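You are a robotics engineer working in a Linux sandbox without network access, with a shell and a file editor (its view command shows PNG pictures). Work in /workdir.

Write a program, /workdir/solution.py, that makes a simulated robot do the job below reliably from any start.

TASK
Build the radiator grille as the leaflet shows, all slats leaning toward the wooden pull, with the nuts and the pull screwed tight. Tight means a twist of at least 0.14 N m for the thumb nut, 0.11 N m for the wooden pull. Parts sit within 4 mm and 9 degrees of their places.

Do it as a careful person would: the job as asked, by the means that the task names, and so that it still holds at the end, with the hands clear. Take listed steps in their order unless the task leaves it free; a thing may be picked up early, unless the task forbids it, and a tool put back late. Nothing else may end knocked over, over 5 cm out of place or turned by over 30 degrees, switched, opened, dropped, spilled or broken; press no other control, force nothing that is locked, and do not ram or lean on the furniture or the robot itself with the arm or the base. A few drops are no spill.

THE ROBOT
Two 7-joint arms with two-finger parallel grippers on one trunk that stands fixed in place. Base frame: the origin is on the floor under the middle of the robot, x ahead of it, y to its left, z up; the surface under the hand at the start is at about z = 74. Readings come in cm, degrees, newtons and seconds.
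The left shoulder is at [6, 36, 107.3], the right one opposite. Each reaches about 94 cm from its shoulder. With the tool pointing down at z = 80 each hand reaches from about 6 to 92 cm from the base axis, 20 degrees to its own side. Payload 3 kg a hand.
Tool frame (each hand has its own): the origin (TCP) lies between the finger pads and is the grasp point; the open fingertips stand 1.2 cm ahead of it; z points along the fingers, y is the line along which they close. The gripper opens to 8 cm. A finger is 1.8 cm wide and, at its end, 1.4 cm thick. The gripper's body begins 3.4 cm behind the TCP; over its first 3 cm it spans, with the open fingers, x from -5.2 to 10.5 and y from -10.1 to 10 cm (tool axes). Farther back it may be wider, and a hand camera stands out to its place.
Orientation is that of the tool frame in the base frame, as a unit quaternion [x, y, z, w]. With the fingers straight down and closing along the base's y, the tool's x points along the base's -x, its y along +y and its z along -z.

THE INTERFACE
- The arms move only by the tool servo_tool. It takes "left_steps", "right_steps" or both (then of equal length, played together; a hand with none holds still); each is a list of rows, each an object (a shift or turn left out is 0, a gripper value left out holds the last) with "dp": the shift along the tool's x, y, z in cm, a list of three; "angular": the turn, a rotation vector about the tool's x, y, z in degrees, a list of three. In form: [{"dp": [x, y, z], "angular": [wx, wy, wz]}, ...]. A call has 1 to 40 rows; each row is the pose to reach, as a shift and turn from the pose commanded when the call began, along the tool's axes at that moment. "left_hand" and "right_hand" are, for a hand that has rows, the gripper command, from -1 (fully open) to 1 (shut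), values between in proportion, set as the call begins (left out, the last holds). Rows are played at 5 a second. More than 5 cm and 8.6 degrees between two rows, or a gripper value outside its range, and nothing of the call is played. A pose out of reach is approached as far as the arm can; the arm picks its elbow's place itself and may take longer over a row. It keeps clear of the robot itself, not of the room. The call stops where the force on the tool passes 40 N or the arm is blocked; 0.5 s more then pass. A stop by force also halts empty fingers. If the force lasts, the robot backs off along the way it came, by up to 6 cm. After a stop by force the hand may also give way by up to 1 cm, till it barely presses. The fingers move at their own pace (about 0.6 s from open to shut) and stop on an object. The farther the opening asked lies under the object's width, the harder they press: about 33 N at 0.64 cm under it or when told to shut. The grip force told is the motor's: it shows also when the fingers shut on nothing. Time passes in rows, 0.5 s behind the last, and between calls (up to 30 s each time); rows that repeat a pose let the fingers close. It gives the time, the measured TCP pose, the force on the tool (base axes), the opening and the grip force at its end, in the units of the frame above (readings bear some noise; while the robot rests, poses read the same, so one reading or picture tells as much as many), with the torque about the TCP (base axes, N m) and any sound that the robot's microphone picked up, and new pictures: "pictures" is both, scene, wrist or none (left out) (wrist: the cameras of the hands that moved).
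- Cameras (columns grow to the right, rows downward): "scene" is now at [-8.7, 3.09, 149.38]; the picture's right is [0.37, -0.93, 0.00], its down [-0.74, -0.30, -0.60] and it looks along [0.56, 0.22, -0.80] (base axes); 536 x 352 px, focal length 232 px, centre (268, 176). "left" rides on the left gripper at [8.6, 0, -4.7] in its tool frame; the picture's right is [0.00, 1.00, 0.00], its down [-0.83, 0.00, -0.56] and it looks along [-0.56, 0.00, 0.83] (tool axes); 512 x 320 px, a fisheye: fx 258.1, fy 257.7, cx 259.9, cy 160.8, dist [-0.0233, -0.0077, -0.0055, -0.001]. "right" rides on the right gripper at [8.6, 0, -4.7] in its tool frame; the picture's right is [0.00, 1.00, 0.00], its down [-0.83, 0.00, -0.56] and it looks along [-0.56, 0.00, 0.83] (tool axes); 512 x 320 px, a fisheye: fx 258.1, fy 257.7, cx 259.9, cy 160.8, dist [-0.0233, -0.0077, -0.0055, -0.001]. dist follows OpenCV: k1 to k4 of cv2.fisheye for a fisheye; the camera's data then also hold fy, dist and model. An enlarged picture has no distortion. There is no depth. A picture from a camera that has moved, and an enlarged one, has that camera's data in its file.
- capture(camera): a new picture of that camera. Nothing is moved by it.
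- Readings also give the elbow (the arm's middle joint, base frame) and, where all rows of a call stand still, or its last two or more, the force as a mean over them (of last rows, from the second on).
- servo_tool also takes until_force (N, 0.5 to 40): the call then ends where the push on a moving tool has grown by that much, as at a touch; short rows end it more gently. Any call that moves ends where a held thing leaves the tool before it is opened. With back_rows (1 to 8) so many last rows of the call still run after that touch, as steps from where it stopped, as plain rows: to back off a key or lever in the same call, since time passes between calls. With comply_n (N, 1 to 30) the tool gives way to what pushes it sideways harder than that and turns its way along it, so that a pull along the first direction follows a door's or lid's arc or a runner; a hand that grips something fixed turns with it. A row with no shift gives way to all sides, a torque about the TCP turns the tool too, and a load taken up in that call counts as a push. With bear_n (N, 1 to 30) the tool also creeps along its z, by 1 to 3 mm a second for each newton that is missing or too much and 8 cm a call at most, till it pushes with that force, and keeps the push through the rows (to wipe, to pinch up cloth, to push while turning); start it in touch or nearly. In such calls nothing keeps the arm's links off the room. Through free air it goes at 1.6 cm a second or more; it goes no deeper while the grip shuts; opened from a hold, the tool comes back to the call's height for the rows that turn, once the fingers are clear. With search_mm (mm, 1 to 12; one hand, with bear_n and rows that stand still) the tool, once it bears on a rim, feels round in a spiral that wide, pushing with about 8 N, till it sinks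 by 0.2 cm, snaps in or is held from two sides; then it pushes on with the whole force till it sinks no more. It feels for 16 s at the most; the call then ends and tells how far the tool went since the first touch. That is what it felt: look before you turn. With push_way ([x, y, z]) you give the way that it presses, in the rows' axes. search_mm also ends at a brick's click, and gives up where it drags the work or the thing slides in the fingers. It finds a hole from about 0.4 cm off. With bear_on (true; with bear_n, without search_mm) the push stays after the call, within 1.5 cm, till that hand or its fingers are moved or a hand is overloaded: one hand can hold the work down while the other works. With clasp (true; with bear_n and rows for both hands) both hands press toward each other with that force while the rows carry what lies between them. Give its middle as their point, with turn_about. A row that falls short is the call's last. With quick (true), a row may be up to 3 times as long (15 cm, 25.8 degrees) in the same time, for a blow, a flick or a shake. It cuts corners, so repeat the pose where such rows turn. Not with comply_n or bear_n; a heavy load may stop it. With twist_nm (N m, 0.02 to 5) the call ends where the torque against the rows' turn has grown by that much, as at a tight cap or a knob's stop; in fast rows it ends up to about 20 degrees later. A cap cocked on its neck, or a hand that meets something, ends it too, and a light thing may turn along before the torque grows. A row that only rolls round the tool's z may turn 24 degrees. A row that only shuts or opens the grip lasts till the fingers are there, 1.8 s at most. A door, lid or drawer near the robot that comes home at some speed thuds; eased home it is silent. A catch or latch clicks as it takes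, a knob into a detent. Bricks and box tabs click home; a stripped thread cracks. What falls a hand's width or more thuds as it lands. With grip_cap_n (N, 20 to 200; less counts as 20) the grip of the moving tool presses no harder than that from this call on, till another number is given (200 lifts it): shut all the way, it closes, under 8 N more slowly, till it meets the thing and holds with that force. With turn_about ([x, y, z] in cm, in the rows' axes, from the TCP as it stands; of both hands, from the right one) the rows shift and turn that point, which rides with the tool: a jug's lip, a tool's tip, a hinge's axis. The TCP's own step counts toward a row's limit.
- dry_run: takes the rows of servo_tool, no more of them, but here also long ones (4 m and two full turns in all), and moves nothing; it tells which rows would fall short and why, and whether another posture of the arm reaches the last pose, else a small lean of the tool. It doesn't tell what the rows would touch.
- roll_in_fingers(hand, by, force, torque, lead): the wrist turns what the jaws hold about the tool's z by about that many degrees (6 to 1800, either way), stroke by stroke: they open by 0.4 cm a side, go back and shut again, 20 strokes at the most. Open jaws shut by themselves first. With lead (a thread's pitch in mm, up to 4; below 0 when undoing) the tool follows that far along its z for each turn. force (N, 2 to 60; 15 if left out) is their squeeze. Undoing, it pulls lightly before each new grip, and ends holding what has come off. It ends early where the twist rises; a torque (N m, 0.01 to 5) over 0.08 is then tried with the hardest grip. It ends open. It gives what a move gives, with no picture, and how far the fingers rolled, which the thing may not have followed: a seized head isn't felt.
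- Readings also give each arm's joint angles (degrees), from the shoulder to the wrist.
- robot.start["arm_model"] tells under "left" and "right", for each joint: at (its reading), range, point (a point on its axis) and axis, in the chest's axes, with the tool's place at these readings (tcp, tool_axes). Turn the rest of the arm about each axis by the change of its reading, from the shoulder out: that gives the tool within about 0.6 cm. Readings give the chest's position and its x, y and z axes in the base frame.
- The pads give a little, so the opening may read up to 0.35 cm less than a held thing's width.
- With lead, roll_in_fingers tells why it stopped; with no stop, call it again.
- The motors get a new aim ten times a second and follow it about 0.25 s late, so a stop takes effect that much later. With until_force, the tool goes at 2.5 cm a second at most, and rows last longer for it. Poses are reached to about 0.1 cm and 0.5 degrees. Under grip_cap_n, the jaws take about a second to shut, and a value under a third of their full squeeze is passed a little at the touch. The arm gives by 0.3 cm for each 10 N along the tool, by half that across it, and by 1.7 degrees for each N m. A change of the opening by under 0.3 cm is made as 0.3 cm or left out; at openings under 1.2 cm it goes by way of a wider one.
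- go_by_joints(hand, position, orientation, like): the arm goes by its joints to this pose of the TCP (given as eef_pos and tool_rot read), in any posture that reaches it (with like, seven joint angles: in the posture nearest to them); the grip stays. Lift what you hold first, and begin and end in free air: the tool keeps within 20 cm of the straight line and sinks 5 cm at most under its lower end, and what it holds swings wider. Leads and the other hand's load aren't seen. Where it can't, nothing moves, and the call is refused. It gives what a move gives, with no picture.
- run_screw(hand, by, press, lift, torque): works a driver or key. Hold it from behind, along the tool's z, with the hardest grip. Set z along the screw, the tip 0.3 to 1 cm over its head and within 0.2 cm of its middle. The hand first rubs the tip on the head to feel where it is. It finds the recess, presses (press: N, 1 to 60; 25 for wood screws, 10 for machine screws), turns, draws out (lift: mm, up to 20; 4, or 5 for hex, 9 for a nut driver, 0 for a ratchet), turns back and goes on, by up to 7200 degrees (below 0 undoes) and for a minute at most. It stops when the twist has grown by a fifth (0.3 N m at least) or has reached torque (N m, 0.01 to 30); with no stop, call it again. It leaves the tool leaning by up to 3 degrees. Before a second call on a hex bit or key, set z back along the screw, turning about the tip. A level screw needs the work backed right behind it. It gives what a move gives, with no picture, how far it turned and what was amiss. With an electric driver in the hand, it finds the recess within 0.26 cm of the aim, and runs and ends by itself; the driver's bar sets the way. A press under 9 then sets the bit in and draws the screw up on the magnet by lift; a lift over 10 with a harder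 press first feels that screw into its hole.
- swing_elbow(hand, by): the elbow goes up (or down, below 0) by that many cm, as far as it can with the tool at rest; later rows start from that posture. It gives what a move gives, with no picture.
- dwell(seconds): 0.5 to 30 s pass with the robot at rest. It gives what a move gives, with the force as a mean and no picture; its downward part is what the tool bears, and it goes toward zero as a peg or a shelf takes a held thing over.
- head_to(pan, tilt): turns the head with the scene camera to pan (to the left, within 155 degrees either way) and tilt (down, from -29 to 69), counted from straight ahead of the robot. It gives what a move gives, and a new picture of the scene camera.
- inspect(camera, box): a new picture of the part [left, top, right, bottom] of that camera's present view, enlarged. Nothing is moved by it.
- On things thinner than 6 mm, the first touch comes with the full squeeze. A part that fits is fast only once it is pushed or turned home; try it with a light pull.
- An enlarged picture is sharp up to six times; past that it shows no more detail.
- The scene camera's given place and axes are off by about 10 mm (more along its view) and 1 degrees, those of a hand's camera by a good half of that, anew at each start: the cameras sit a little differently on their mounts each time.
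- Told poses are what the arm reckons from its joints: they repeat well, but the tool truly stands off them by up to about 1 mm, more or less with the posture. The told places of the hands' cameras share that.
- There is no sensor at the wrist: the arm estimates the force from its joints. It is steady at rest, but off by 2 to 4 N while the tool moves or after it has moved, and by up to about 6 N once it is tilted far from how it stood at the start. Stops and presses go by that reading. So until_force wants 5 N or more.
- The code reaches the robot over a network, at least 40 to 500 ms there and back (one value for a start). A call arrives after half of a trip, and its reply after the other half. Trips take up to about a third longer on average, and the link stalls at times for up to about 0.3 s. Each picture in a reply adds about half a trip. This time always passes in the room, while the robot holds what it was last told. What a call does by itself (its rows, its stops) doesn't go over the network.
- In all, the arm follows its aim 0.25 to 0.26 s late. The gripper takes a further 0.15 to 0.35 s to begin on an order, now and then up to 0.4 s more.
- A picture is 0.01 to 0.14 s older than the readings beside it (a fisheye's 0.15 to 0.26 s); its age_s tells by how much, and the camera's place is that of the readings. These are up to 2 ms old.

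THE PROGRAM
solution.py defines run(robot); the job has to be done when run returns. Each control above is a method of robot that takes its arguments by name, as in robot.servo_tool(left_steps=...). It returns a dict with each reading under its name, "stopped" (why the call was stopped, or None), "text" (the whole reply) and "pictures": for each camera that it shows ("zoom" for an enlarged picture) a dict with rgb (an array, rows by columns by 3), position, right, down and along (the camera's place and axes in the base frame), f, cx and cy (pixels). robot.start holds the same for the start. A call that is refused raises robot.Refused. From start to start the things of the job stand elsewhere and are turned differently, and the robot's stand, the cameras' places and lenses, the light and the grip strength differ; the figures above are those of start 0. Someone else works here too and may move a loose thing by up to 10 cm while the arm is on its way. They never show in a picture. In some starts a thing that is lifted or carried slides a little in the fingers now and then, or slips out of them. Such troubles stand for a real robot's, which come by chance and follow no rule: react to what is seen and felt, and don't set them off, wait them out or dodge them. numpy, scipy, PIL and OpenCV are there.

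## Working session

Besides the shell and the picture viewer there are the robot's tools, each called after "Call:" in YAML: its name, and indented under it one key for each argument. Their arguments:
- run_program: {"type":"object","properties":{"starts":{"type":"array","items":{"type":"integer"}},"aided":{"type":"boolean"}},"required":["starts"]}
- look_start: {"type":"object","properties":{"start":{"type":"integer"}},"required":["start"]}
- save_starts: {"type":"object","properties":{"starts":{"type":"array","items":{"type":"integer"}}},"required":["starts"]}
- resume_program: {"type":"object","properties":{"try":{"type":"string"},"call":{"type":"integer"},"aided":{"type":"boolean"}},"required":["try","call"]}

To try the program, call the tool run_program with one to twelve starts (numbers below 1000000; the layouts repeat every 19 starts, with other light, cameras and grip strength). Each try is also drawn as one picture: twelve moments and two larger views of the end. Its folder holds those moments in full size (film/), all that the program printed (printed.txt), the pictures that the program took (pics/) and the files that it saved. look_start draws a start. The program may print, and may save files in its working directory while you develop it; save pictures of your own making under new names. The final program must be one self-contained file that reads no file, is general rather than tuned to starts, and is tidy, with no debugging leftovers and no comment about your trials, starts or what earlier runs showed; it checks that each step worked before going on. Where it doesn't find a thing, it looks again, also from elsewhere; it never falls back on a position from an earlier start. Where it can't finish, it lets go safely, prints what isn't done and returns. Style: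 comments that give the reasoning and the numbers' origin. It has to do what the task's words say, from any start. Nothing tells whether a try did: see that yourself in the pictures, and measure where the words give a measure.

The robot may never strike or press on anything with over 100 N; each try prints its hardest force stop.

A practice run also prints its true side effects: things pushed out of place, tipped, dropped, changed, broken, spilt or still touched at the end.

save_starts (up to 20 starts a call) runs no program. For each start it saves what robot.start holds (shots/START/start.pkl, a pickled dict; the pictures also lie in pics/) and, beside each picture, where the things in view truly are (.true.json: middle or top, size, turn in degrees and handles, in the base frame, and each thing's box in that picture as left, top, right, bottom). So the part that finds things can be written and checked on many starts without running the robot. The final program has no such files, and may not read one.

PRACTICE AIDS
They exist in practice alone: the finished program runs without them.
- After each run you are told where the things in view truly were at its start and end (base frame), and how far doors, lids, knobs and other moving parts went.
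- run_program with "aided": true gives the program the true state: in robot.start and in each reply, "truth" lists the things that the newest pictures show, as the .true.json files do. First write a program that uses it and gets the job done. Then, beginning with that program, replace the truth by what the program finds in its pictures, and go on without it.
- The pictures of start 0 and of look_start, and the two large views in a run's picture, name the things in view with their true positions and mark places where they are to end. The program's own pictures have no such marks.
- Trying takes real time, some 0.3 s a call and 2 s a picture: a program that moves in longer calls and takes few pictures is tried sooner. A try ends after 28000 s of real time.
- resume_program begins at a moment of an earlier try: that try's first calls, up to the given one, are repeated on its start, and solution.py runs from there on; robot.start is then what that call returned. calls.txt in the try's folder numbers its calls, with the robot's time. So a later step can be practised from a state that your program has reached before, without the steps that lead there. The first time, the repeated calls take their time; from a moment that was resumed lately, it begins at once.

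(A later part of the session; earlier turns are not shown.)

```bash
cd /workdir/dev; cat src/35_body.py
```

```text
# ----------------------------------------------------------------------------------------------
# Moving the arms and taking pictures
# ----------------------------------------------------------------------------------------------

class Trouble(Exception):
    """A step didn't work out; the message says what was seen or felt."""


TIP = 1.2          # the fingertips stand this far ahead of the TCP
PALM = 3.4         # the gripper's body begins this far behind it
CARRY = 88.0       # at this height of the TCP, hand and load pass well over everything on the bench
BENCH_TOP = 81.0   # nothing of the kit stands higher
# The head, and the columns that carry the arms.
TRUNK = Balls([(-14, 0, 150), (-14, 0, 125), *((6, y, z) for y in (-36, 36) for z in (80, 94, 107))],
              [17, 15, 9, 9, 9, 9, 9, 9])


class Room:
    """What stands round the bench. Till the bench's edges have been seen, the room is taken to be tight."""

    def __init__(self):
        self.left, self.front = 59.0, 25.0
        self.leaflets = []

    def gaps(self, centres, radii):
        # A wall runs along the bench's left edge; short of the bench, a window frame stands 8 cm out of it.
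        x, y = centres[..., 0], centres[..., 1]
        gaps = np.minimum(self.left - y, np.hypot((x - self.front + 20).clip(0), (self.left - 8 - y).clip(0)))
        for leaflet in self.leaflets:
            gaps = np.minimum(gaps, leaflet.distance(centres))
        return gaps - radii


def above(pose):
    """The pose drawn back along the tool's z to the carrying height."""
    return pose.moved(z=(CARRY - pose.p[2]) / pose.R[2, 2])


def hand_shape(opening):
    """What the hand hides from its own camera."""
    shape = Shape()
    shape.block((-3.2, 3.2), (-10, 10), (-9, -PALM))
    for side in (-1, 1):
        sections = ((TIP + 0.05, -0.05, 1.5), (-0.9, -0.05, 1.9), (-PALM, 0.6, 2.9))
        shape.solid([(x, side * (opening / 2 + y), z) for z, *ys in sections for y in ys for x in (-1.05, 1.05)])
    return shape


class Arm:
    def __init__(self, body, side):
        self.body, self.side = body, side
        self.sign = 1 if side == "left" else -1
        self.chain = Chain(body.robot.start, side)
        self.mount = Mount(0.7, 0.7)  # the description gives a good half of 10 mm and 1 degree
        self.note(body.robot.start)
        self.aim = self.pose          # the pose last commanded, from which servo rows count
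        self.told_camera = self.pose.inverse() @ View(body.robot.start["pictures"][side], self.mount).told
        self.load = self.grip = None  # the thing in the fingers, and how it was taken
        self.hold = Pose()            # its pose in the tool's axes, as last seen
        # High up before its own shoulder, the arm is out of the way of the other arm and the head's camera.
        self.home = Pose((48, 36 * self.sign, 124), DOWN)
        postures = self.chain.postures(self.home)
        self.at_home = self.balls(postures[np.abs(postures[:, [0, 2, 4, 6]]).sum(1).argmin()])

    def note(self, reply):
        readings = {key[len(self.side) + 1:]: value for key, value in reply.items() if key.startswith(self.side)}
        self.pose = Pose(readings["eef_pos"], Rotation.from_quat(readings["tool_rot"]).as_matrix())
        self.joints = np.array(readings["joint angles"], float)
        self.opening, self.force = readings["grip_width"], np.array(readings["contact_force"])

    @property
    def other(self):
        return self.body.right if self is self.body.left else self.body.left

    def balls(self, joints=None):
        return Balls(self.chain.forward((self.joints if joints is None else joints)[None])[2][0], Chain.RADII)

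    def gaps(self, joints, travelling=False):
        """For rows of joint angles, the least distance from the arm and its load to anything else."""
        p, R, centres = self.chain.forward(joints)
        centres, radii = centres[:, 2:], Chain.RADII[2:]  # the shoulder's two balls stay where they are
        hand = len(radii) - len(Chain.HAND)
        if self.load is not None:
            ends = np.vstack(self.load.shape.corners)
            line = self.hold.at(np.linspace(ends.min(0), ends.max(0), 5))
            centres = np.concatenate([centres, p[:, None] + line @ R.transpose(0, 2, 1)], 1)
            radii = np.r_[radii, [1.5] * len(line)]
        other = self.other.balls() if travelling else self.other.at_home
        gaps = np.minimum(self.body.room.gaps(centres, radii), other.gaps(centres, radii))
        gaps[:, 2:] = np.minimum(gaps[:, 2:], TRUNK.gaps(centres[:, 2:], radii[2:]))
        # Down at the work, the hand's own way is checked part by part (Bench.clearance).
        high = slice(None if travelling else hand)
        gaps[:, high] = np.minimum(gaps[:, high], (centres[..., 2] - radii - BENCH_TOP)[:, high])
        return gaps[:, high].min(1) if travelling else np.minimum(gaps[:, high].min(1), gaps[:, hand:].min(1) + 3)

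    def plan(self, poses, start=None):
        """The best posture for the first of some poses that the tool is to pass on straight lines, and its cost."""
        later, later_costs = None, None
        for pose in reversed(poses):
            joints = self.chain.postures(pose)
            if not len(joints):
                return None, np.inf
            # Near a joint's end the servo swings the elbow about on its own, so ends are shunned;
            # an upright elbow and a plain wrist keep the arm out of the cameras' way.
            gaps = self.gaps(joints)
            costs = (((20 - self.chain.margins(joints)).clip(0) / 8) ** 2).sum(1) + ((6 - gaps).clip(0) / 2) ** 2
            costs += (joints[:, 2] / 60) ** 2 + (joints[:, 4] / 90) ** 2 + np.where(gaps < 0.5, np.inf, 0)
            if later is not None:
                costs += (later_costs + ((joints[:, None] - later) ** 2).sum(2) / 40 ** 2).min(1)
            later, later_costs = joints, costs
        costs = costs / len(poses) + (0 if start is None else np.linalg.norm(joints - start, axis=1) / 150)
        return joints[costs.argmin()], costs.min()

    def route(self, goal):
        """The postures to pass on the way to the goal posture: go_by_joints turns all joints evenly."""
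        def leg_gaps(a, b):
            path = a[:, None] + np.linspace(0, 1, 16)[:, None] * (b - a)[:, None]
            gaps = self.gaps(path.reshape(-1, 7), travelling=True).reshape(len(path), -1)
            # go_by_joints itself wants the tool within 20 cm of the straight line and sinking 5 cm at most.
            p = self.chain.forward(path.reshape(-1, 7))[0].reshape(len(path), -1, 3)
            swing = np.linalg.norm(p - np.linspace(p[:, 0], p[:, -1], 16, axis=1), axis=2).max(1)
            sink = np.minimum(p[:, 0, 2], p[:, -1, 2]) - p[:, :, 2].min(1)
            return np.where((swing < 17) & (sink < 4), gaps.min(1), -np.inf)

        start, goal = self.joints[None], goal[None]
        wanted = min(2.0, self.gaps(np.vstack([start, goal]), travelling=True).min() - 0.3)
        if leg_gaps(start, goal)[0] >= wanted:
            return [goal[0]]
        random = np.random.default_rng(0)
        for scatter in (10, 20, 35):
            vias = start + (goal - start) * random.uniform(0.2, 0.8, (150, 1)) + random.normal(0, scatter, (150, 7))
            vias = vias[self.chain.margins(vias).min(1) > 5]
            vias = vias[np.minimum(leg_gaps(np.repeat(start, len(vias), 0), vias), leg_gaps(vias, goal)) >= wanted]
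            if len(vias):
                lengths = np.linalg.norm(vias - start, axis=1) + np.linalg.norm(vias - goal, axis=1)
                return [vias[lengths.argmin()], goal[0]]
        raise Trouble(f"the {self.side} arm finds no free way")

    def travel(self, pose, *then):
        """Goes by the joints to a pose in free air, in a posture that also suits the poses that follow."""
        self.rise()
        goal, cost = self.plan([pose, *then], self.joints)
        if cost == np.inf:
            raise Trouble(f"the {self.side} hand can't reach {pose.p.round()}")
        postures = self.route(goal)
        p, R, _ = self.chain.forward(np.array(postures))
        self.body.trace(self.side, "travel", pose.p, "cost", cost, np.array(postures).round())  #DBG
        for joints, stop in zip(postures, [*map(Pose, p[:-1], R[:-1]), pose]):
            reply = self.body.call("go_by_joints", hand=self.side, position=stop.p.tolist(), like=joints.tolist(),
                                   orientation=Rotation.from_matrix(stop.R).as_quat().tolist())
            self.aim = self.pose if reply["stopped"] else stop
            if reply["stopped"]:
                raise Trouble(reply["stopped"])

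    def servo(self, poses, opening=None, **options):
        """Plays poses as servo rows. Returns why the call was stopped, or None."""
        steps = [self.aim.step_to(pose) for pose in poses]
        options[self.side + "_steps"] = [{"dp": s[:3].tolist(), "angular": np.degrees(s[3:]).tolist()} for s in steps]
        if opening is not None:
            options[self.side + "_hand"] = float(1 - opening / 4)
        start, way = self.aim, steps[-1][:3]
        reply = self.body.call("servo_tool", **options)
        fell_short = "approached as far" in reply["text"]
        self.aim = self.pose if reply["stopped"] or fell_short else poses[-1]
        if "on the row's line" in reply["text"]:  # after a touch, the robot's own aim stays on the line it was given
            self.aim = start.stepped(steps[-1] * (start.local(self.pose.p) @ way) / (way @ way + 1e-9))
        self.body.trace("   servo", len(poses), self.pose.p, "err", self.pose.p - poses[-1].p, np.degrees(poses[-1].step_to(self.pose)[3:]), "F", self.force, "w", self.opening, reply[self.side + "_gripper_force"])  #DBG
        return reply["stopped"] or ("out of reach" if fell_short else None)

    def line(self, goal, pace):
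        """Rows along a straight line that start and end gently, with at most pace cm or 6 degrees between two."""
        distance, angle = self.aim.apart(goal)
        count = int(np.clip(np.ceil(np.pi / 2 * max(distance / pace, angle / 6)), 2, 38))
        step = self.aim.step_to(goal)
        return [self.aim.stepped(step * (1 - np.cos(np.pi * (k + 1) / count)) / 2) for k in range(count)]

    def slide(self, goal, pace=3.0, **options):
        """A straight move through what should be free air."""
        stopped = self.servo(self.line(goal, pace), **options)
        if stopped:
            raise Trouble(stopped)

    def feel(self, goal, force, pace=0.4):
        """A slow straight move that ends at a touch. Returns how many cm short of the goal it ended."""
        self.servo(self.line(goal, pace), until_force=force)
        return self.pose.apart(goal)[0]

    def roll(self, degrees, advance=0.0, **options):
        """Turns the tool about its z by under half a turn, at the 24 degrees a row that a pure roll may take."""
        count = int(abs(degrees) / 23.5) + 1
        shares = np.arange(1, count + 1) / count
        stopped = self.servo([self.aim.turned(Z, degrees * s).moved(z=advance * s) for s in shares], **options)
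        self.body.trace("   roll", round(degrees), self.joints)  #DBG
        if stopped:
            raise Trouble(stopped)

    def roll_to(self, goal):
        """Rolls back to a pose on the tool's axis."""
        step = self.aim.step_to(goal)
        self.roll(np.degrees(step[5]), step[2])

    def set_opening(self, opening):
        self.servo([self.aim], opening)

    def rise(self):
        """Back out to where the arm may travel."""
        if self.aim.p[2] < CARRY - 2.5:
            self.slide(above(self.aim))

    def park(self):
        if self.aim.apart(self.home)[0] > 1:
            self.travel(self.home)

    def viewpoint(self, target, distance, yaw, pitch):
        """A pose from which the camera looks at a point, as near the wished yaw and pitch as the arm reaches."""
        camera = self.told_camera @ self.mount.pose
        choices = []
        for more_yaw, more_pitch in product((0, -20, 20, -45, 45), (0, -15, 15)):
            R = turn(Z, yaw + more_yaw) @ turn(Y, pitch + more_pitch) @ DOWN
            pose = Pose(target - R @ camera.at((0, 0, distance)), R)
            pose.p[2] = max(pose.p[2], CARRY)
            choices.append((self.plan([pose])[1] + (abs(more_yaw) + abs(more_pitch)) / 15, pose))
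            if choices[-1][0] < 1.5:
                break
        return least(choices)[1]

    def look(self, points=None):
        """A picture from the hand's camera; with points, enlarged round them."""
        self.body.settle()
        hands = [Thing("hand", hand_shape(arm.opening), arm.pose) for arm in self.body.arms]
        balls = self.other.balls()
        forearm = Balls(balls.centres[Chain.ARM], balls.radii[Chain.ARM])
        return self.body.picture(self.side, self.mount, [*hands, forearm], points)


class Body:
    """The robot as a whole. Every reply brings both arms' readings up to date."""

    def __init__(self, robot):
        self.robot, self.room = robot, Room()
        self.arms = self.left, self.right = Arm(self, "left"), Arm(self, "right")
        self.mount = Mount(1.2, 1.2)  # the head's camera is off by about 10 mm and 1 degree
        self.whole = {name: View(picture, Mount(0, 0)) for name, picture in robot.start["pictures"].items()}
        self.still = True

    def trace(self, *a):  #DBG
        with open("trace.txt", "a") as f: print(round(getattr(self, "clock", 0)), *a, file=f)  #DBG
    def call(self, name, **arguments):
        self.calls = getattr(self, "calls", 0) + 1  #DBG
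        try:
            reply = getattr(self.robot, name)(**arguments)
        except self.robot.Refused as refusal:
            raise Trouble(f"{name} was refused: {refusal}") from None
        for arm in self.arms:
            arm.note(reply)
            if "commanded pose is now the measured" in reply["text"]:
                arm.aim = arm.pose
            if arm.load is not None:
                arm.load.pose = arm.pose @ arm.hold
        self.still = name == "dwell"
        notes = [l for l in reply["text"].splitlines() if not l.startswith(("left_", "right_", "clock", "chest", "head", "stops so", "left joints", "right joints"))]  #DBG
        self.clock = reply["clock"]  #DBG
        if notes: log("   [%s %.0fs]" % (name, reply["clock"]), " | ".join(notes)[:230])  #DBG
        return reply

    def settle(self):
        """A move returns while the arm still creeps by half a millimetre, and pictures are a quarter second old."""
        if not self.still:
            self.call("dwell", seconds=0.5)

    def picture(self, camera, mount, blockers, points):
        self.calls = getattr(self, "calls", 0) + 1  #DBG
        if points is None:
            return View(self.robot.capture(camera=camera)["pictures"][camera], mount, blockers)
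        whole = self.whole[camera]
        if camera != "scene":
            arm = getattr(self, camera)
            whole.told = arm.pose @ arm.told_camera
        whole.mount = mount
        size = np.array(whole.rgb.shape[1::-1])
        pixels = whole.project(np.asarray(points, float)).clip(0, size)
        half = np.maximum(np.ptp(pixels, axis=0) / 2 + 2, size / 12)  # sharp up to six times
        middle = (pixels.min(0) + pixels.max(0)) / 2
        box = np.r_[(middle - half).clip(0, size), (middle + half).clip(0, size)].round().astype(int)
        return View(self.robot.inspect(camera=camera, box=box.tolist())["pictures"]["zoom"], mount, blockers)

    def aim_head(self, pan, tilt):
        self.whole["scene"] = View(self.call("head_to", pan=pan, tilt=tilt)["pictures"]["scene"], self.mount)

    def look(self, points):
        """An enlarged picture of some points from the head's camera."""
        self.settle()
        return self.picture("scene", self.mount, [arm.balls() for arm in self.arms], points)
```

```bash
cd /workdir/dev; cat src/40_bench.py
```

```text
# ----------------------------------------------------------------------------------------------
# What lies where
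# ----------------------------------------------------------------------------------------------

AREA = ((18, -40), (92, 78))   # the part of the bench that is searched: about what the arms can reach
KIT = {"strip": 2, "rail": 2, "slat": SLOTS, "pull": 1, "nut": 4}
MATCH = 0.55                   # a shape in its true place finds well over this share of its edges
CLUTTER_TOP = 3.5              # the other things on the bench (tea boxes, card) are no higher
# The hands' cameras look at these places for what the head can't see, behind a shoulder or behind a part.
LOOKOUTS = {"left": [(36, 54), (62, 52), (68, 30), (42, 26)], "right": [(68, 4), (68, -22), (42, -24), (42, 0)]}


def around(point, reach):
    return point[:2] - reach, point[:2] + reach


def corners_of(things, margin=0.0):
    """The corners of the things' bounding boxes."""
    boxes = [(thing.pose, thing.shape.bounds[0] - margin, thing.shape.bounds[1] + margin) for thing in things]
    return np.vstack([pose.at(list(product(*zip(low, high)))) for pose, low, high in boxes])


def in_a_row(slats):
    """The largest set of these slats that stands side by side."""
    rows = [[other for other in slats if abs(wrap(other.pose.yaw - slat.pose.yaw, 180)) < 6
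             and abs(slat.pose.local(other.pose.p)[0]) < 3] for slat in slats]
    return max(rows, key=len, default=[])


def hand_boxes(opening):
    """Boxes round the hand in the tool's axes, drawn out backward along the way in; measured in pictures of it."""
    boxes = [((-2.3, -10.1, -30), (2.3, 10.1, -PALM)), ((-3.3, -10.5, -30), (3.3, 10.5, -8)),  # the body
             ((-5.2, -1.9, -30), (0, 1.9, -4.8)), ((6.7, -1.6, -30), (10.5, 1.6, -4))]         # a block, the camera
    for front, thickness in ((TIP, 1.45), (0.2, 1.7), (-0.9, 2.3)):
        boxes += [((-0.9, opening / 2, -30), (0.9, opening / 2 + thickness, front)),
                  ((-0.9, -opening / 2 - thickness, -30), (0.9, -opening / 2, front))]
    return np.array(boxes)


class Bench:
    def __init__(self, body):
        self.body = body
        self.frame = None
        self.loose, self.fitted = [], []      # the parts that wait, and those in the grille
        self.holders = []                     # the slats' rack and the strips' stand
        self.clutter = np.zeros((0, 3))       # points on whatever else stands on the bench

    @property
    def things(self):
        return [self.frame, *self.fitted, *self.loose, *self.body.room.leaflets, *self.holders]

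    def others(self, *these):
        return [thing for thing in self.things if thing not in these]

    def waiting(self, name):
        return [thing for thing in self.loose if thing.name == name]

    def missing(self):
        """How many parts of each kind aren't accounted for."""
        counts = {name: count - sum(thing.name == name for thing in self.things) for name, count in KIT.items()}
        return {name: count for name, count in counts.items() if count > 0}

    def grille(self, without=None):
        """The frame with what is in it, to be fitted to pictures as one: it slides on the bench at a light push."""
        return Group([self.frame, *(thing for thing in self.fitted if thing is not without)], ON_TABLE)

    def overview(self):
        """The bench from the head, in four enlarged parts, with both arms out of the way."""
        for arm in self.body.arms:
            arm.park()
        return [self.body.look(list(product(xs, ys, (TABLE, TABLE + 3))))
                for xs in ((16, 56), (52, 94)) for ys in ((-40, 21), (17, 80))]

    def get_bearings(self, pan, tilt):
        """Finds the frame and the room, learns on the frame how the three cameras truly sit, and finds the kit."""
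        body = self.body
        for arm in body.right, body.left:
            arm.park()
        body.aim_head(pan, tilt)
        views = self.overview()
        self.frame = self.sight_frame(views, AREA)
        self.map_room(views)
        self.calibrate(body.left)
        self.calibrate(body.right)
        views = self.overview()
        align(views[:1], [self.sight_frame(views, AREA).pose], Group([self.frame], FIXED + 1e-6))
        share, = fit(views, [Group([self.frame], FIXED)], mounts=[body.mount], reaches=ROUGH)
        log("scene share", share, body.mount.pose.p, np.degrees(Pose().step_to(body.mount.pose)[3:]))  #DBG
        if share < 0.7:
            raise Trouble("the head's camera and the hands' don't agree on the frame")
        self.map_room(views)
        self.take_stock(views, RESTS)

    def sight_frame(self, views, area):
        """The frame as these views show it, turned the same way round as it was last seen."""
        found = sightings("frame", RESTS["frame"], views, area, [], 1)
        if not found:
            raise Trouble("the frame isn't to be seen")
        frame, = found
        if self.frame is not None and abs(wrap(frame.pose.yaw - self.frame.pose.yaw)) > 90:
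            frame.pose = frame.pose.turned(Z, 180)
        return frame

    def map_room(self, views):
        views, room = [self.body.whole["scene"], *views], self.body.room
        room.front, room.left = bench_edges(views, ((10, -40), (92, 90)))
        room.leaflets = find_leaflets(views)
        log("room", room.front, room.left, [(l.pose.p[:2], round(l.pose.yaw)) for l in room.leaflets])  #DBG

    def calibrate(self, arm):
        """Only with the right mount do views from different sides put the frame in one place."""
        frame, views, poses = self.frame, [], []
        frame.pose = flat(*frame.pose.p[:2], TABLE, frame.pose.yaw)
        outward = heading(frame.pose.p - arm.chain.points[0])
        for swing, pitch, along in ((0, 20, 0), (-55, 10, 4), (-25, 0, -5), (25, 25, 5), (60, 10, -4)):
            target = frame.pose.at((along, 0, FRAME_BED))
            arm.travel(arm.viewpoint(target, 27, outward + swing, pitch))
            view = arm.look(corners_of([frame], 2))
            with suppress(Trouble):  # three good views are enough
                poses.append(self.sight_frame([view], around(frame.pose.p, 40)).pose)
                views.append(view)
        if len(views) < 3:
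            raise Trouble(f"the {arm.side} camera doesn't see the frame")
        align(views, poses, Group([frame], ON_TABLE + 1e-6))
        share, = fit(views, [Group([frame], ON_TABLE)], mounts=[arm.mount], reaches=ROUGH)
        log(arm.side, len(views), "share", share, "mount", arm.mount.pose.p, np.degrees(Pose().step_to(arm.mount.pose)[3:]), "frame", frame.pose.p, frame.pose.yaw)  #DBG
        if share < 0.7:
            raise Trouble(f"the {arm.side} camera's views of the frame don't agree")
        # The pull's stud is grey; at the other end the same spot shows red wood.
        spots = [frame.pose.at([(end * PULL_STUD_X, 0, FRAME_BED + z) for z in (0.2, 0.4, 0.6)]) for end in (1, -1)]
        redness = [np.median([tint(view.colours(view.project(spot)[None]))[..., 1] for view in views
                              if view.sees(spot).all()]) for spot in spots]
        log("stud redness", np.array(redness))  #DBG
        if redness[0] > redness[1]:
            frame.pose = frame.pose.turned(Z, 180)
        arm.park()

    def survey(self):
        """After a mishap: where is everything now?"""
        views = self.overview()
        self.find_grille(views)
        # What was known stays, unless the pictures show it gone.
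        self.loose = [thing for thing in self.loose if overlap(thing, self.frame)
                      or fit(views, [Group([thing], ON_TABLE / 10)], self.others(thing), unseen=1)[0] > MATCH]
        self.take_stock(views, RESTS)

    def find_grille(self, views):
        """It is where it was, or else at one of the red-brown outlines of its size round there."""
        grille, before = self.grille(), self.frame.pose
        plan = Map(views, TABLE + 2, around(before.p, 36))
        outlines = plan.rectangles(37, 20, cv2.dilate(plan.like("frame"), np.ones((45, 45))), plan.bare, 6)
        for x, y, yaw in [(*before.p[:2], before.yaw), *(outline[1:] for outline in outlines)]:
            grille.put(flat(x, y, TABLE, wrap(yaw - before.yaw, 180)))
            share, = fit(views, [grille], reaches=WIDE)
            log("survey: grille", share, self.frame.pose.p, self.frame.pose.yaw)  #DBG
            if share > 0.7:
                return
        grille.put(Pose(before.p))
        raise Trouble("the frame isn't to be seen")

    def take_stock(self, views, rests):
        """Finds the parts that aren't accounted for: in the head's views, then with the hands' cameras."""
        self.find_missing(views, AREA, rests)
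        for arm in self.body.arms:
            for x, y in LOOKOUTS[arm.side]:
                if self.missing():
                    target = np.array([x, y, TABLE])
                    arm.travel(arm.viewpoint(target, 28, heading(target - arm.chain.points[0]), 20))
                    self.find_missing([arm.look()], around(target, 26), rests)
            arm.park()
        for name, holder in ("strip", "stand"), ("slat", "rack"):
            poses = [thing.pose for thing in self.waiting(name)]
            if len(poses) > 1 and all(known.name != holder for known in self.holders):
                x, y, _ = np.mean([pose.p for pose in poses], 0)
                self.holders.append(part(holder, flat(x, y, TABLE, poses[0].yaw)))
        plan = Map(views, TABLE, AREA)
        strange = plan.seen & ~plan.bare & ~plan.cover(self.things, 1.5)
        strange = cv2.morphologyEx(strange.astype(np.uint8), cv2.MORPH_OPEN, np.ones((7, 7))) > 0
        points = plan.points[::3, ::3][strange[::3, ::3]]
        self.clutter = points[points[:, 0] > self.body.room.front + 1] + CLUTTER_TOP * Z

    def find_missing(self, views, area, rests):
        """Each kind found explains away a part of the picture, so the large parts come first."""
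        for name, count in self.missing().items():
            found = sightings(name, rests[name], views, area, self.things, count + 2 * (name == "slat"))
            if name == "slat":  # other pale edges can pass for a slat, but they don't stand in the rack's row
                row = in_a_row(self.waiting(name) + found)
                found = [slat for slat in found if slat in row]
            self.loose += found[:count]
            log(name, [(t.pose.p[:2].round(1).tolist(), round(t.pose.yaw), round(float(t.sureness), 2)) for t in found])  #DBG

    def clearance(self, pose, opening, ignore=()):
        """The least distance from the hand at a pose, and on its way in along its z, to anything on the bench."""
        points = [self.clutter, *(thing.pose.at(thing.shape.points) for thing in self.others(*ignore))]
        points = pose.local(np.vstack(points))
        points = points[np.abs(points[:, :2]).max(1) < 14]
        boxes = hand_boxes(opening)
        gaps = [box_distance(points, low, high).min(initial=3) for low, high in boxes]
        outline = pose.at([corner for low, high in boxes for corner in product(*zip(low, high))])
        # The bench's height is known better than anything on it, so the hand may come nearer to it.
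        return min(*gaps, 3 * (outline[:, 2].min() - TABLE), self.body.room.gaps(outline, 0).min())

    def free_spots(self, thing, R):
        """Poses for a thing, lying as R has it, on bare bench with room for the fingers; the middle comes first."""
        corners = np.vstack(thing.shape.corners) @ R.T
        rest = Pose(-np.r_[corners.mean(0)[:2], corners[:, 2].min()], R)
        places = sorted(product(range(30, 72, 3), range(-30, 46, 3)), key=lambda at: np.hypot(at[0] - 48, at[1]))
        clutter = self.clutter[:, :2]
        for place, yaw in product(places, range(0, 360, 45)):
            pose = flat(*place, TABLE, yaw) @ rest
            spine = pose.at(thing.shape.spine)
            if spine[:, 0].min() > self.body.room.front + 3 and all(
                    box_distance(other.pose.local(spine), *other.shape.bounds).min() > 3.3 for other in self.others(thing)
            ) and np.linalg.norm(spine[:, None, :2] - clutter, axis=2).min(initial=9) > 3.3:
                yield pose
```

```bash
cd /workdir/dev; cat src/50_skills.py
```

```text
# ----------------------------------------------------------------------------------------------
# Where the parts go, and how they can be held
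# ----------------------------------------------------------------------------------------------

def slat_seat(k):
    middle = Pose((slot_middle(k, 1.74), 0, FRAME_BED + 1.74), turn(Y, LEAN))  # its lower corner on the slot's floor
    return middle.turned(Z, 90).moved(z=-SLAT_HEIGHT / 2)


# The places in the frame, in the leaflet's order. The slats go in from the end far from the pull.
SEATS = {"rail": [flat(0, side * STUD_Y, FRAME_BED) for side in (-1, 1)],
         "slat": [slat_seat(k) for k in range(SLOTS)],
         "strip": [flat(0, side * STUD_Y, FRAME_BED + RAIL_HEIGHT) for side in (-1, 1)],
         "nut": [flat(end * STUD_X, side * STUD_Y, FRAME_BED + RAIL_HEIGHT + STRIP_HEIGHT)
                 for end in (-1, 1) for side in (-1, 1)],
         "pull": [flat(PULL_STUD_X, 0, FRAME_BED)]}
# Turns about its z that leave a part as it was.
SYMMETRY = {name: [flat(0, 0, 0, yaw) for yaw in range(0, 360, step)]
            for name, step in {"rail": 360, "strip": 180, "slat": 180, "nut": 30, "pull": 30}.items()}


class Grip:
    """A tool pose in a part's axes, and the part's width there. With then, the other hand takes over by that grip."""

    def __init__(self, pose, width, then=None):
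        self.pose, self.width, self.then = pose, width, then
        self.opening = width + 0.8


def from_above(x, height, yaw=0.0):
    return flat(x, 0, height, yaw) @ Pose(R=DOWN)


# The grips by which parts are fitted. The fingertips stay clear of what is under or beside the part in its
# seat. A rail is held by a tooth; slat and strip so that an end shows in the hand's camera, and a slide with it.
GRIPS = {"rail": [Grip(from_above(-0.9, RAIL_HEIGHT, yaw), 2.2) for yaw in (0, 180)],
         "slat": [Grip(from_above(-1, SLAT_HEIGHT), 0.6)],
         "strip": [Grip(from_above(-9, TIP + 0.15), 2.2)],
         "nut": [Grip(from_above(0, TIP + 0.15), 2.2)],
         "pull": [Grip(from_above(0, 4.5, 180), 2.8)]}


def down_to_the_bench(x, yaw, tilt=0):
    """A tool pose with the fingertips 2 mm over the bench; a tilt above 0 lifts the camera's side."""
    height = 0.2 + TIP * np.cos(np.radians(tilt)) + 0.9 * abs(np.sin(np.radians(tilt)))
    return from_above(x, height, yaw).turned(Y, tilt)


def on_lying_pull(along, yaw, tilt=0):
    """The same over the lying pull, this far from its foot, in the pull's axes."""
    return LYING_PULL.inverse() @ down_to_the_bench(along - PULL_HEIGHT / 2, yaw, tilt)


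# A part that lies the wrong way up is taken by one hand and handed to the other. The cameras point
# away from each other, which leaves about 1.5 cm between the hands.
TURNING_GRIPS = {"pull": [Grip(on_lying_pull(0.85, 0), 2.2, *GRIPS["pull"])]}
# Where something is in the way of that, the part is first moved to a free spot by any grip that gets at it.
TILTS = (0, -15, 12, 24, 35)
SHIFTING_GRIPS = {"nut": [Grip(down_to_the_bench(0, 0, tilt), 2.2) for tilt in TILTS],
                  "pull": [Grip(on_lying_pull(along, yaw + back, tilt), width)
                           for along, yaw, width in ((0.85, 0, 2.2), (PULL_HEIGHT / 2, 90, PULL_HEIGHT))
                           for back in (0, 180) for tilt in TILTS]}


# ----------------------------------------------------------------------------------------------
# Getting a part into the right hand
# ----------------------------------------------------------------------------------------------

TOUCH = 7.0     # N; the force reading is off by up to 4 N while the tool moves
CRAMPED = 20.0  # the effort of a pose that is taken only where there is no other
# A part shifts along the pads and turns about the line between them. Across them it only seems to, by the
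# camera's own error, which then applies to the frame in the same picture too.
IN_HAND = np.array([0.5, 0.3, 0.3, 0.005, 0.05, 0.01])
SLIDES = [Pose(), *(Pose((x, 0, z), turn(Y, tilt)) for x, z, tilt in product((-0.25, 0.25), (-0.2, 0.2), (-3, 3)))]


class Handler:
    def __init__(self, robot):
        self.body = Body(robot)
        self.bench = Bench(self.body)

    def effort(self, arm, thing, pose, grip):
        """How awkward it is to take a thing, or let it go, at a pose; infinite where it can't be done."""
        tool = pose @ grip.pose
        if tool.R[2, 2] > -0.75:  # a hand that leans farther than this is down among the other things
            return np.inf
        room = self.bench.clearance(tool, grip.opening, [thing])
        if room < -0.3:  # the hand's boxes are about that much larger than the hand
            return np.inf
        return arm.plan([above(tool), tool])[1] + 10 * max(0, 0.5 - room) + CRAMPED * (room < 0)

    def easiest(self, arm, thing, pose, grip):
        """Of the poses that are as good as this one for the thing, the (effort, pose) that suits the arm best."""
        return least((self.effort(arm, thing, pose @ same, grip), pose @ same) for same in SYMMETRY[thing.name])

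    def choose(self, things, seats):
        """Shares the things out among the seats, and returns the easiest pair as (thing, way).

        The way is (effort, arm, grip, the thing's pose, its place); its effort is infinite where no hand reaches both.
        """
        frame, ways = self.bench.frame.pose, [[(np.inf,)] * len(seats) for _ in things]
        for arm, grip in product(self.body.arms, GRIPS[things[0].name]):
            takes = [self.easiest(arm, thing, thing.pose, grip) for thing in things]
            puts = [self.easiest(arm, things[0], frame @ seat, grip) for seat in seats]
            for (i, (take, pose)), (k, (put, place)) in product(enumerate(takes), enumerate(puts)):
                ways[i][k] = least([ways[i][k], (take + put, arm, grip, pose, place)])
        pairs = zip(*linear_sum_assignment([[min(way[0], 200) for way in row] for row in ways]))
        return min(((things[i], ways[i][k]) for i, k in pairs), key=lambda pair: pair[1][0])

    def fetch(self, name, seats):
        """Gets a part into a hand that can fit it in one of the seats. Returns that arm and the seat."""
        frame = self.bench.frame
        for leg in range(4):
            things = self.bench.waiting(name)
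            if not things:
                raise Trouble(f"no {name} is to be seen")
            # One that has fallen on the frame is in the way of the rest.
            things = [thing for thing in things if overlap(thing, frame)] or things
            thing, (effort, *way) = self.choose(things, seats)
            if effort < (CRAMPED if leg == 0 and name in SHIFTING_GRIPS else np.inf):
                arm, grip, thing.pose, place = way
                log("choose", arm.side, name, thing.pose.p, round((thing.pose @ grip.pose).yaw), "place", place.p, round((place @ grip.pose).yaw), "cost", effort)  #DBG
                seat = frame.pose.inverse() @ place
                self.take(arm, thing, grip)
                return arm, seat
            arm = self.take_somehow(thing)
            if arm.grip.then:
                arm = self.hand_over(arm)
                effort, place = least(self.easiest(arm, thing, frame.pose @ seat, arm.grip) for seat in seats)
                if effort < np.inf:
                    return arm, frame.pose.inverse() @ place
            self.set_down(arm)
        raise Trouble(f"no hand reaches both the {name} and its place")

    def take_somehow(self, thing):
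        """Takes a part that has to be turned over, or brought within the other arm's reach. Returns the arm."""
        choices = []
        for arm, (grips, detour) in product(self.body.arms, ((GRIPS, 0), (TURNING_GRIPS, 0), (SHIFTING_GRIPS, 10))):
            for grip in grips.get(thing.name, ()):
                effort, pose = self.easiest(arm, thing, thing.pose, grip)
                choices.append((effort + detour, arm, grip, pose))
        effort, arm, grip, pose = least(choices)
        if effort == np.inf:
            raise Trouble(f"no hand can get at the {thing.name}")
        thing.pose = pose
        log("somehow", arm.side, thing.name, thing.pose.p, "tool z", (pose @ grip.pose).R[:, 2], "width", grip.width, "then", grip.then is not None, "cost", effort)  #DBG
        self.take(arm, thing, grip)
        return arm

    def take(self, arm, thing, grip):
        arm.other.park()
        arm.travel(above(thing.pose @ grip.pose).moved(x=2), thing.pose @ grip.pose)
        arm.set_opening(grip.opening)
        self.sight(thing, arm.look(corners_of([thing], 2)), ON_TABLE)
        arm.slide((thing.pose @ grip.pose).moved(z=-2.5))
        self.sight(thing, arm.look(), ON_TABLE / 30)  # a last look, with the fingertips just over it
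        if arm.feel(thing.pose @ grip.pose, TOUCH) > 0.3:
            raise Trouble(f"the fingers met something on the way down to the {thing.name}")
        self.grasp(arm, thing, grip)
        arm.rise()
        self.check_load(arm)

    def sight(self, thing, view, spread):
        before = thing.pose  #DBG
        share, = fit([view], [Group([thing], spread)], self.bench.others(thing), reaches=ROUGH)
        log("  sight", share, thing.pose.p, thing.pose.yaw, "moved", np.array(before.apart(thing.pose)))  #DBG
        if share < MATCH:
            self.bench.loose.remove(thing)
            raise Trouble(f"the {thing.name} isn't where it was seen")

    def grasp(self, arm, thing, grip):
        arm.set_opening(0)
        if not self.holds(arm, grip):
            raise Trouble(f"the fingers shut to {arm.opening} cm, which isn't the {thing.name}'s width")
        arm.load, arm.grip, arm.hold = thing, grip, arm.pose.inverse() @ thing.pose
        thing.lay = np.eye(3) if grip in GRIPS[thing.name] else thing.pose.R  # how it can be put down again

    @staticmethod
    def holds(arm, grip):
        return abs(arm.opening - grip.width + 0.15) < 0.3  # the pads give, so the opening reads a little less

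    def check_load(self, arm):
        if not self.holds(arm, arm.grip):
            raise Trouble(f"the fingers stand at {arm.opening} cm: the {arm.load.name} isn't held as it was")

    def look_at_load(self, arm, grille=False):
        """Sees how the part sits in the fingers; with the grille in the same picture, the camera's errors cancel."""
        view, thing = arm.look(), arm.load
        self.check_load(arm)
        before, held = self.bench.frame.pose, arm.hold  #DBG
        share = best_fit([view], thing, [arm.pose @ slide @ arm.hold for slide in SLIDES], IN_HAND, [], arm.pose)
        if share < MATCH:
            raise Trouble(f"the {thing.name} has shifted in the fingers")
        arm.hold = arm.pose.inverse() @ thing.pose
        shares = fit([view], [self.bench.grille()], self.bench.things, reaches=ROUGH) if grille else [1]
        log("  load", share, shares[0], "frame moved", (self.bench.frame.pose.p - before.p)[:2], self.bench.frame.pose.yaw - before.yaw, "slid", arm.hold.p - held.p, np.degrees(Rotation.from_matrix(arm.hold.R @ held.R.T).as_rotvec()))  #DBG
        if shares[0] < MATCH:
            raise Trouble("the frame isn't where it was seen")

    def let_go(self, arm):
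        arm.load = None
        arm.set_opening(arm.grip.opening)
        arm.slide(arm.aim.moved(z=-3))

    def hand_over(self, giver):
        """The hands meet in a V over the middle of the bench. Returns the arm that has the part afterwards."""
        taker, thing, grip = giver.other, giver.load, giver.grip.then
        tools = giver.grip.pose, grip.pose
        level = Rotation.align_vectors([-Z], [unit(tools[0].R[:, 2] + tools[1].R[:, 2])])[0].as_matrix()
        choices = [(np.inf,)]
        for x, yaw in product((46, 54), range(0, 360, 20)):
            pose = flat(x, 0, CARRY + 2, yaw) @ Pose(R=level)
            giving, give = giver.plan([pose @ tools[0]])
            taking, take = taker.plan([(pose @ tools[1]).moved(z=-8), pose @ tools[1]])
            if give + take < np.inf:
                gap = giver.balls(giving).gaps(taker.balls(taking).centres[Chain.ARM], Chain.RADII[Chain.ARM]).min()
                choices.append((give + take + max(0, 12 - gap), pose))
        effort, *pose = least(choices)
        if effort == np.inf:
            raise Trouble("the hands can't meet")
        log("hand over", pose[0].p, "cost", effort)  #DBG
        giver.travel(pose[0] @ tools[0])
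        taker.set_opening(grip.opening)
        taker.travel((thing.pose @ grip.pose).moved(z=-8), thing.pose @ grip.pose)
        self.look_at_load(giver)
        goal = thing.pose @ grip.pose
        taker.slide(goal.moved(z=-3.5))
        if taker.feel(goal, TOUCH) > 0.3:
            raise Trouble(f"the {taker.side} hand met something on its way to the {thing.name}")
        self.grasp(taker, thing, grip)
        self.let_go(giver)
        giver.slide(giver.aim.moved(z=-6))
        giver.park()
        self.check_load(taker)
        return taker

    def set_down(self, arm):
        """Puts the load on a free spot of the bench, if possible one where either hand can take it."""
        thing, held, choices = arm.load, Grip(arm.hold.inverse(), arm.grip.width), [(np.inf,)]
        onward = GRIPS[thing.name] + TURNING_GRIPS.get(thing.name, [])
        for pose in islice(self.bench.free_spots(thing, thing.lay), 0, 150, 3):
            effort = self.effort(arm, thing, pose, held)
            if effort < np.inf:
                effort += sum(min(20, *(self.easiest(either, thing, pose, grip)[0] for grip in onward))
                              for either in self.body.arms)
                choices.append((effort, pose))
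            if effort < 8:
                break
        effort, *pose = least(choices)
        if effort == np.inf:
            raise Trouble(f"there is no free spot for the {thing.name}")
        log("set down", thing.name, pose[0].p, pose[0].yaw, "cost", effort)  #DBG
        goal = pose[0] @ held.pose
        arm.other.park()
        arm.travel(above(goal), goal)
        arm.slide(goal.moved(z=-3))
        arm.feel(goal, TOUCH, 0.3)
        self.let_go(arm)
        thing.pose = pose[0]
```

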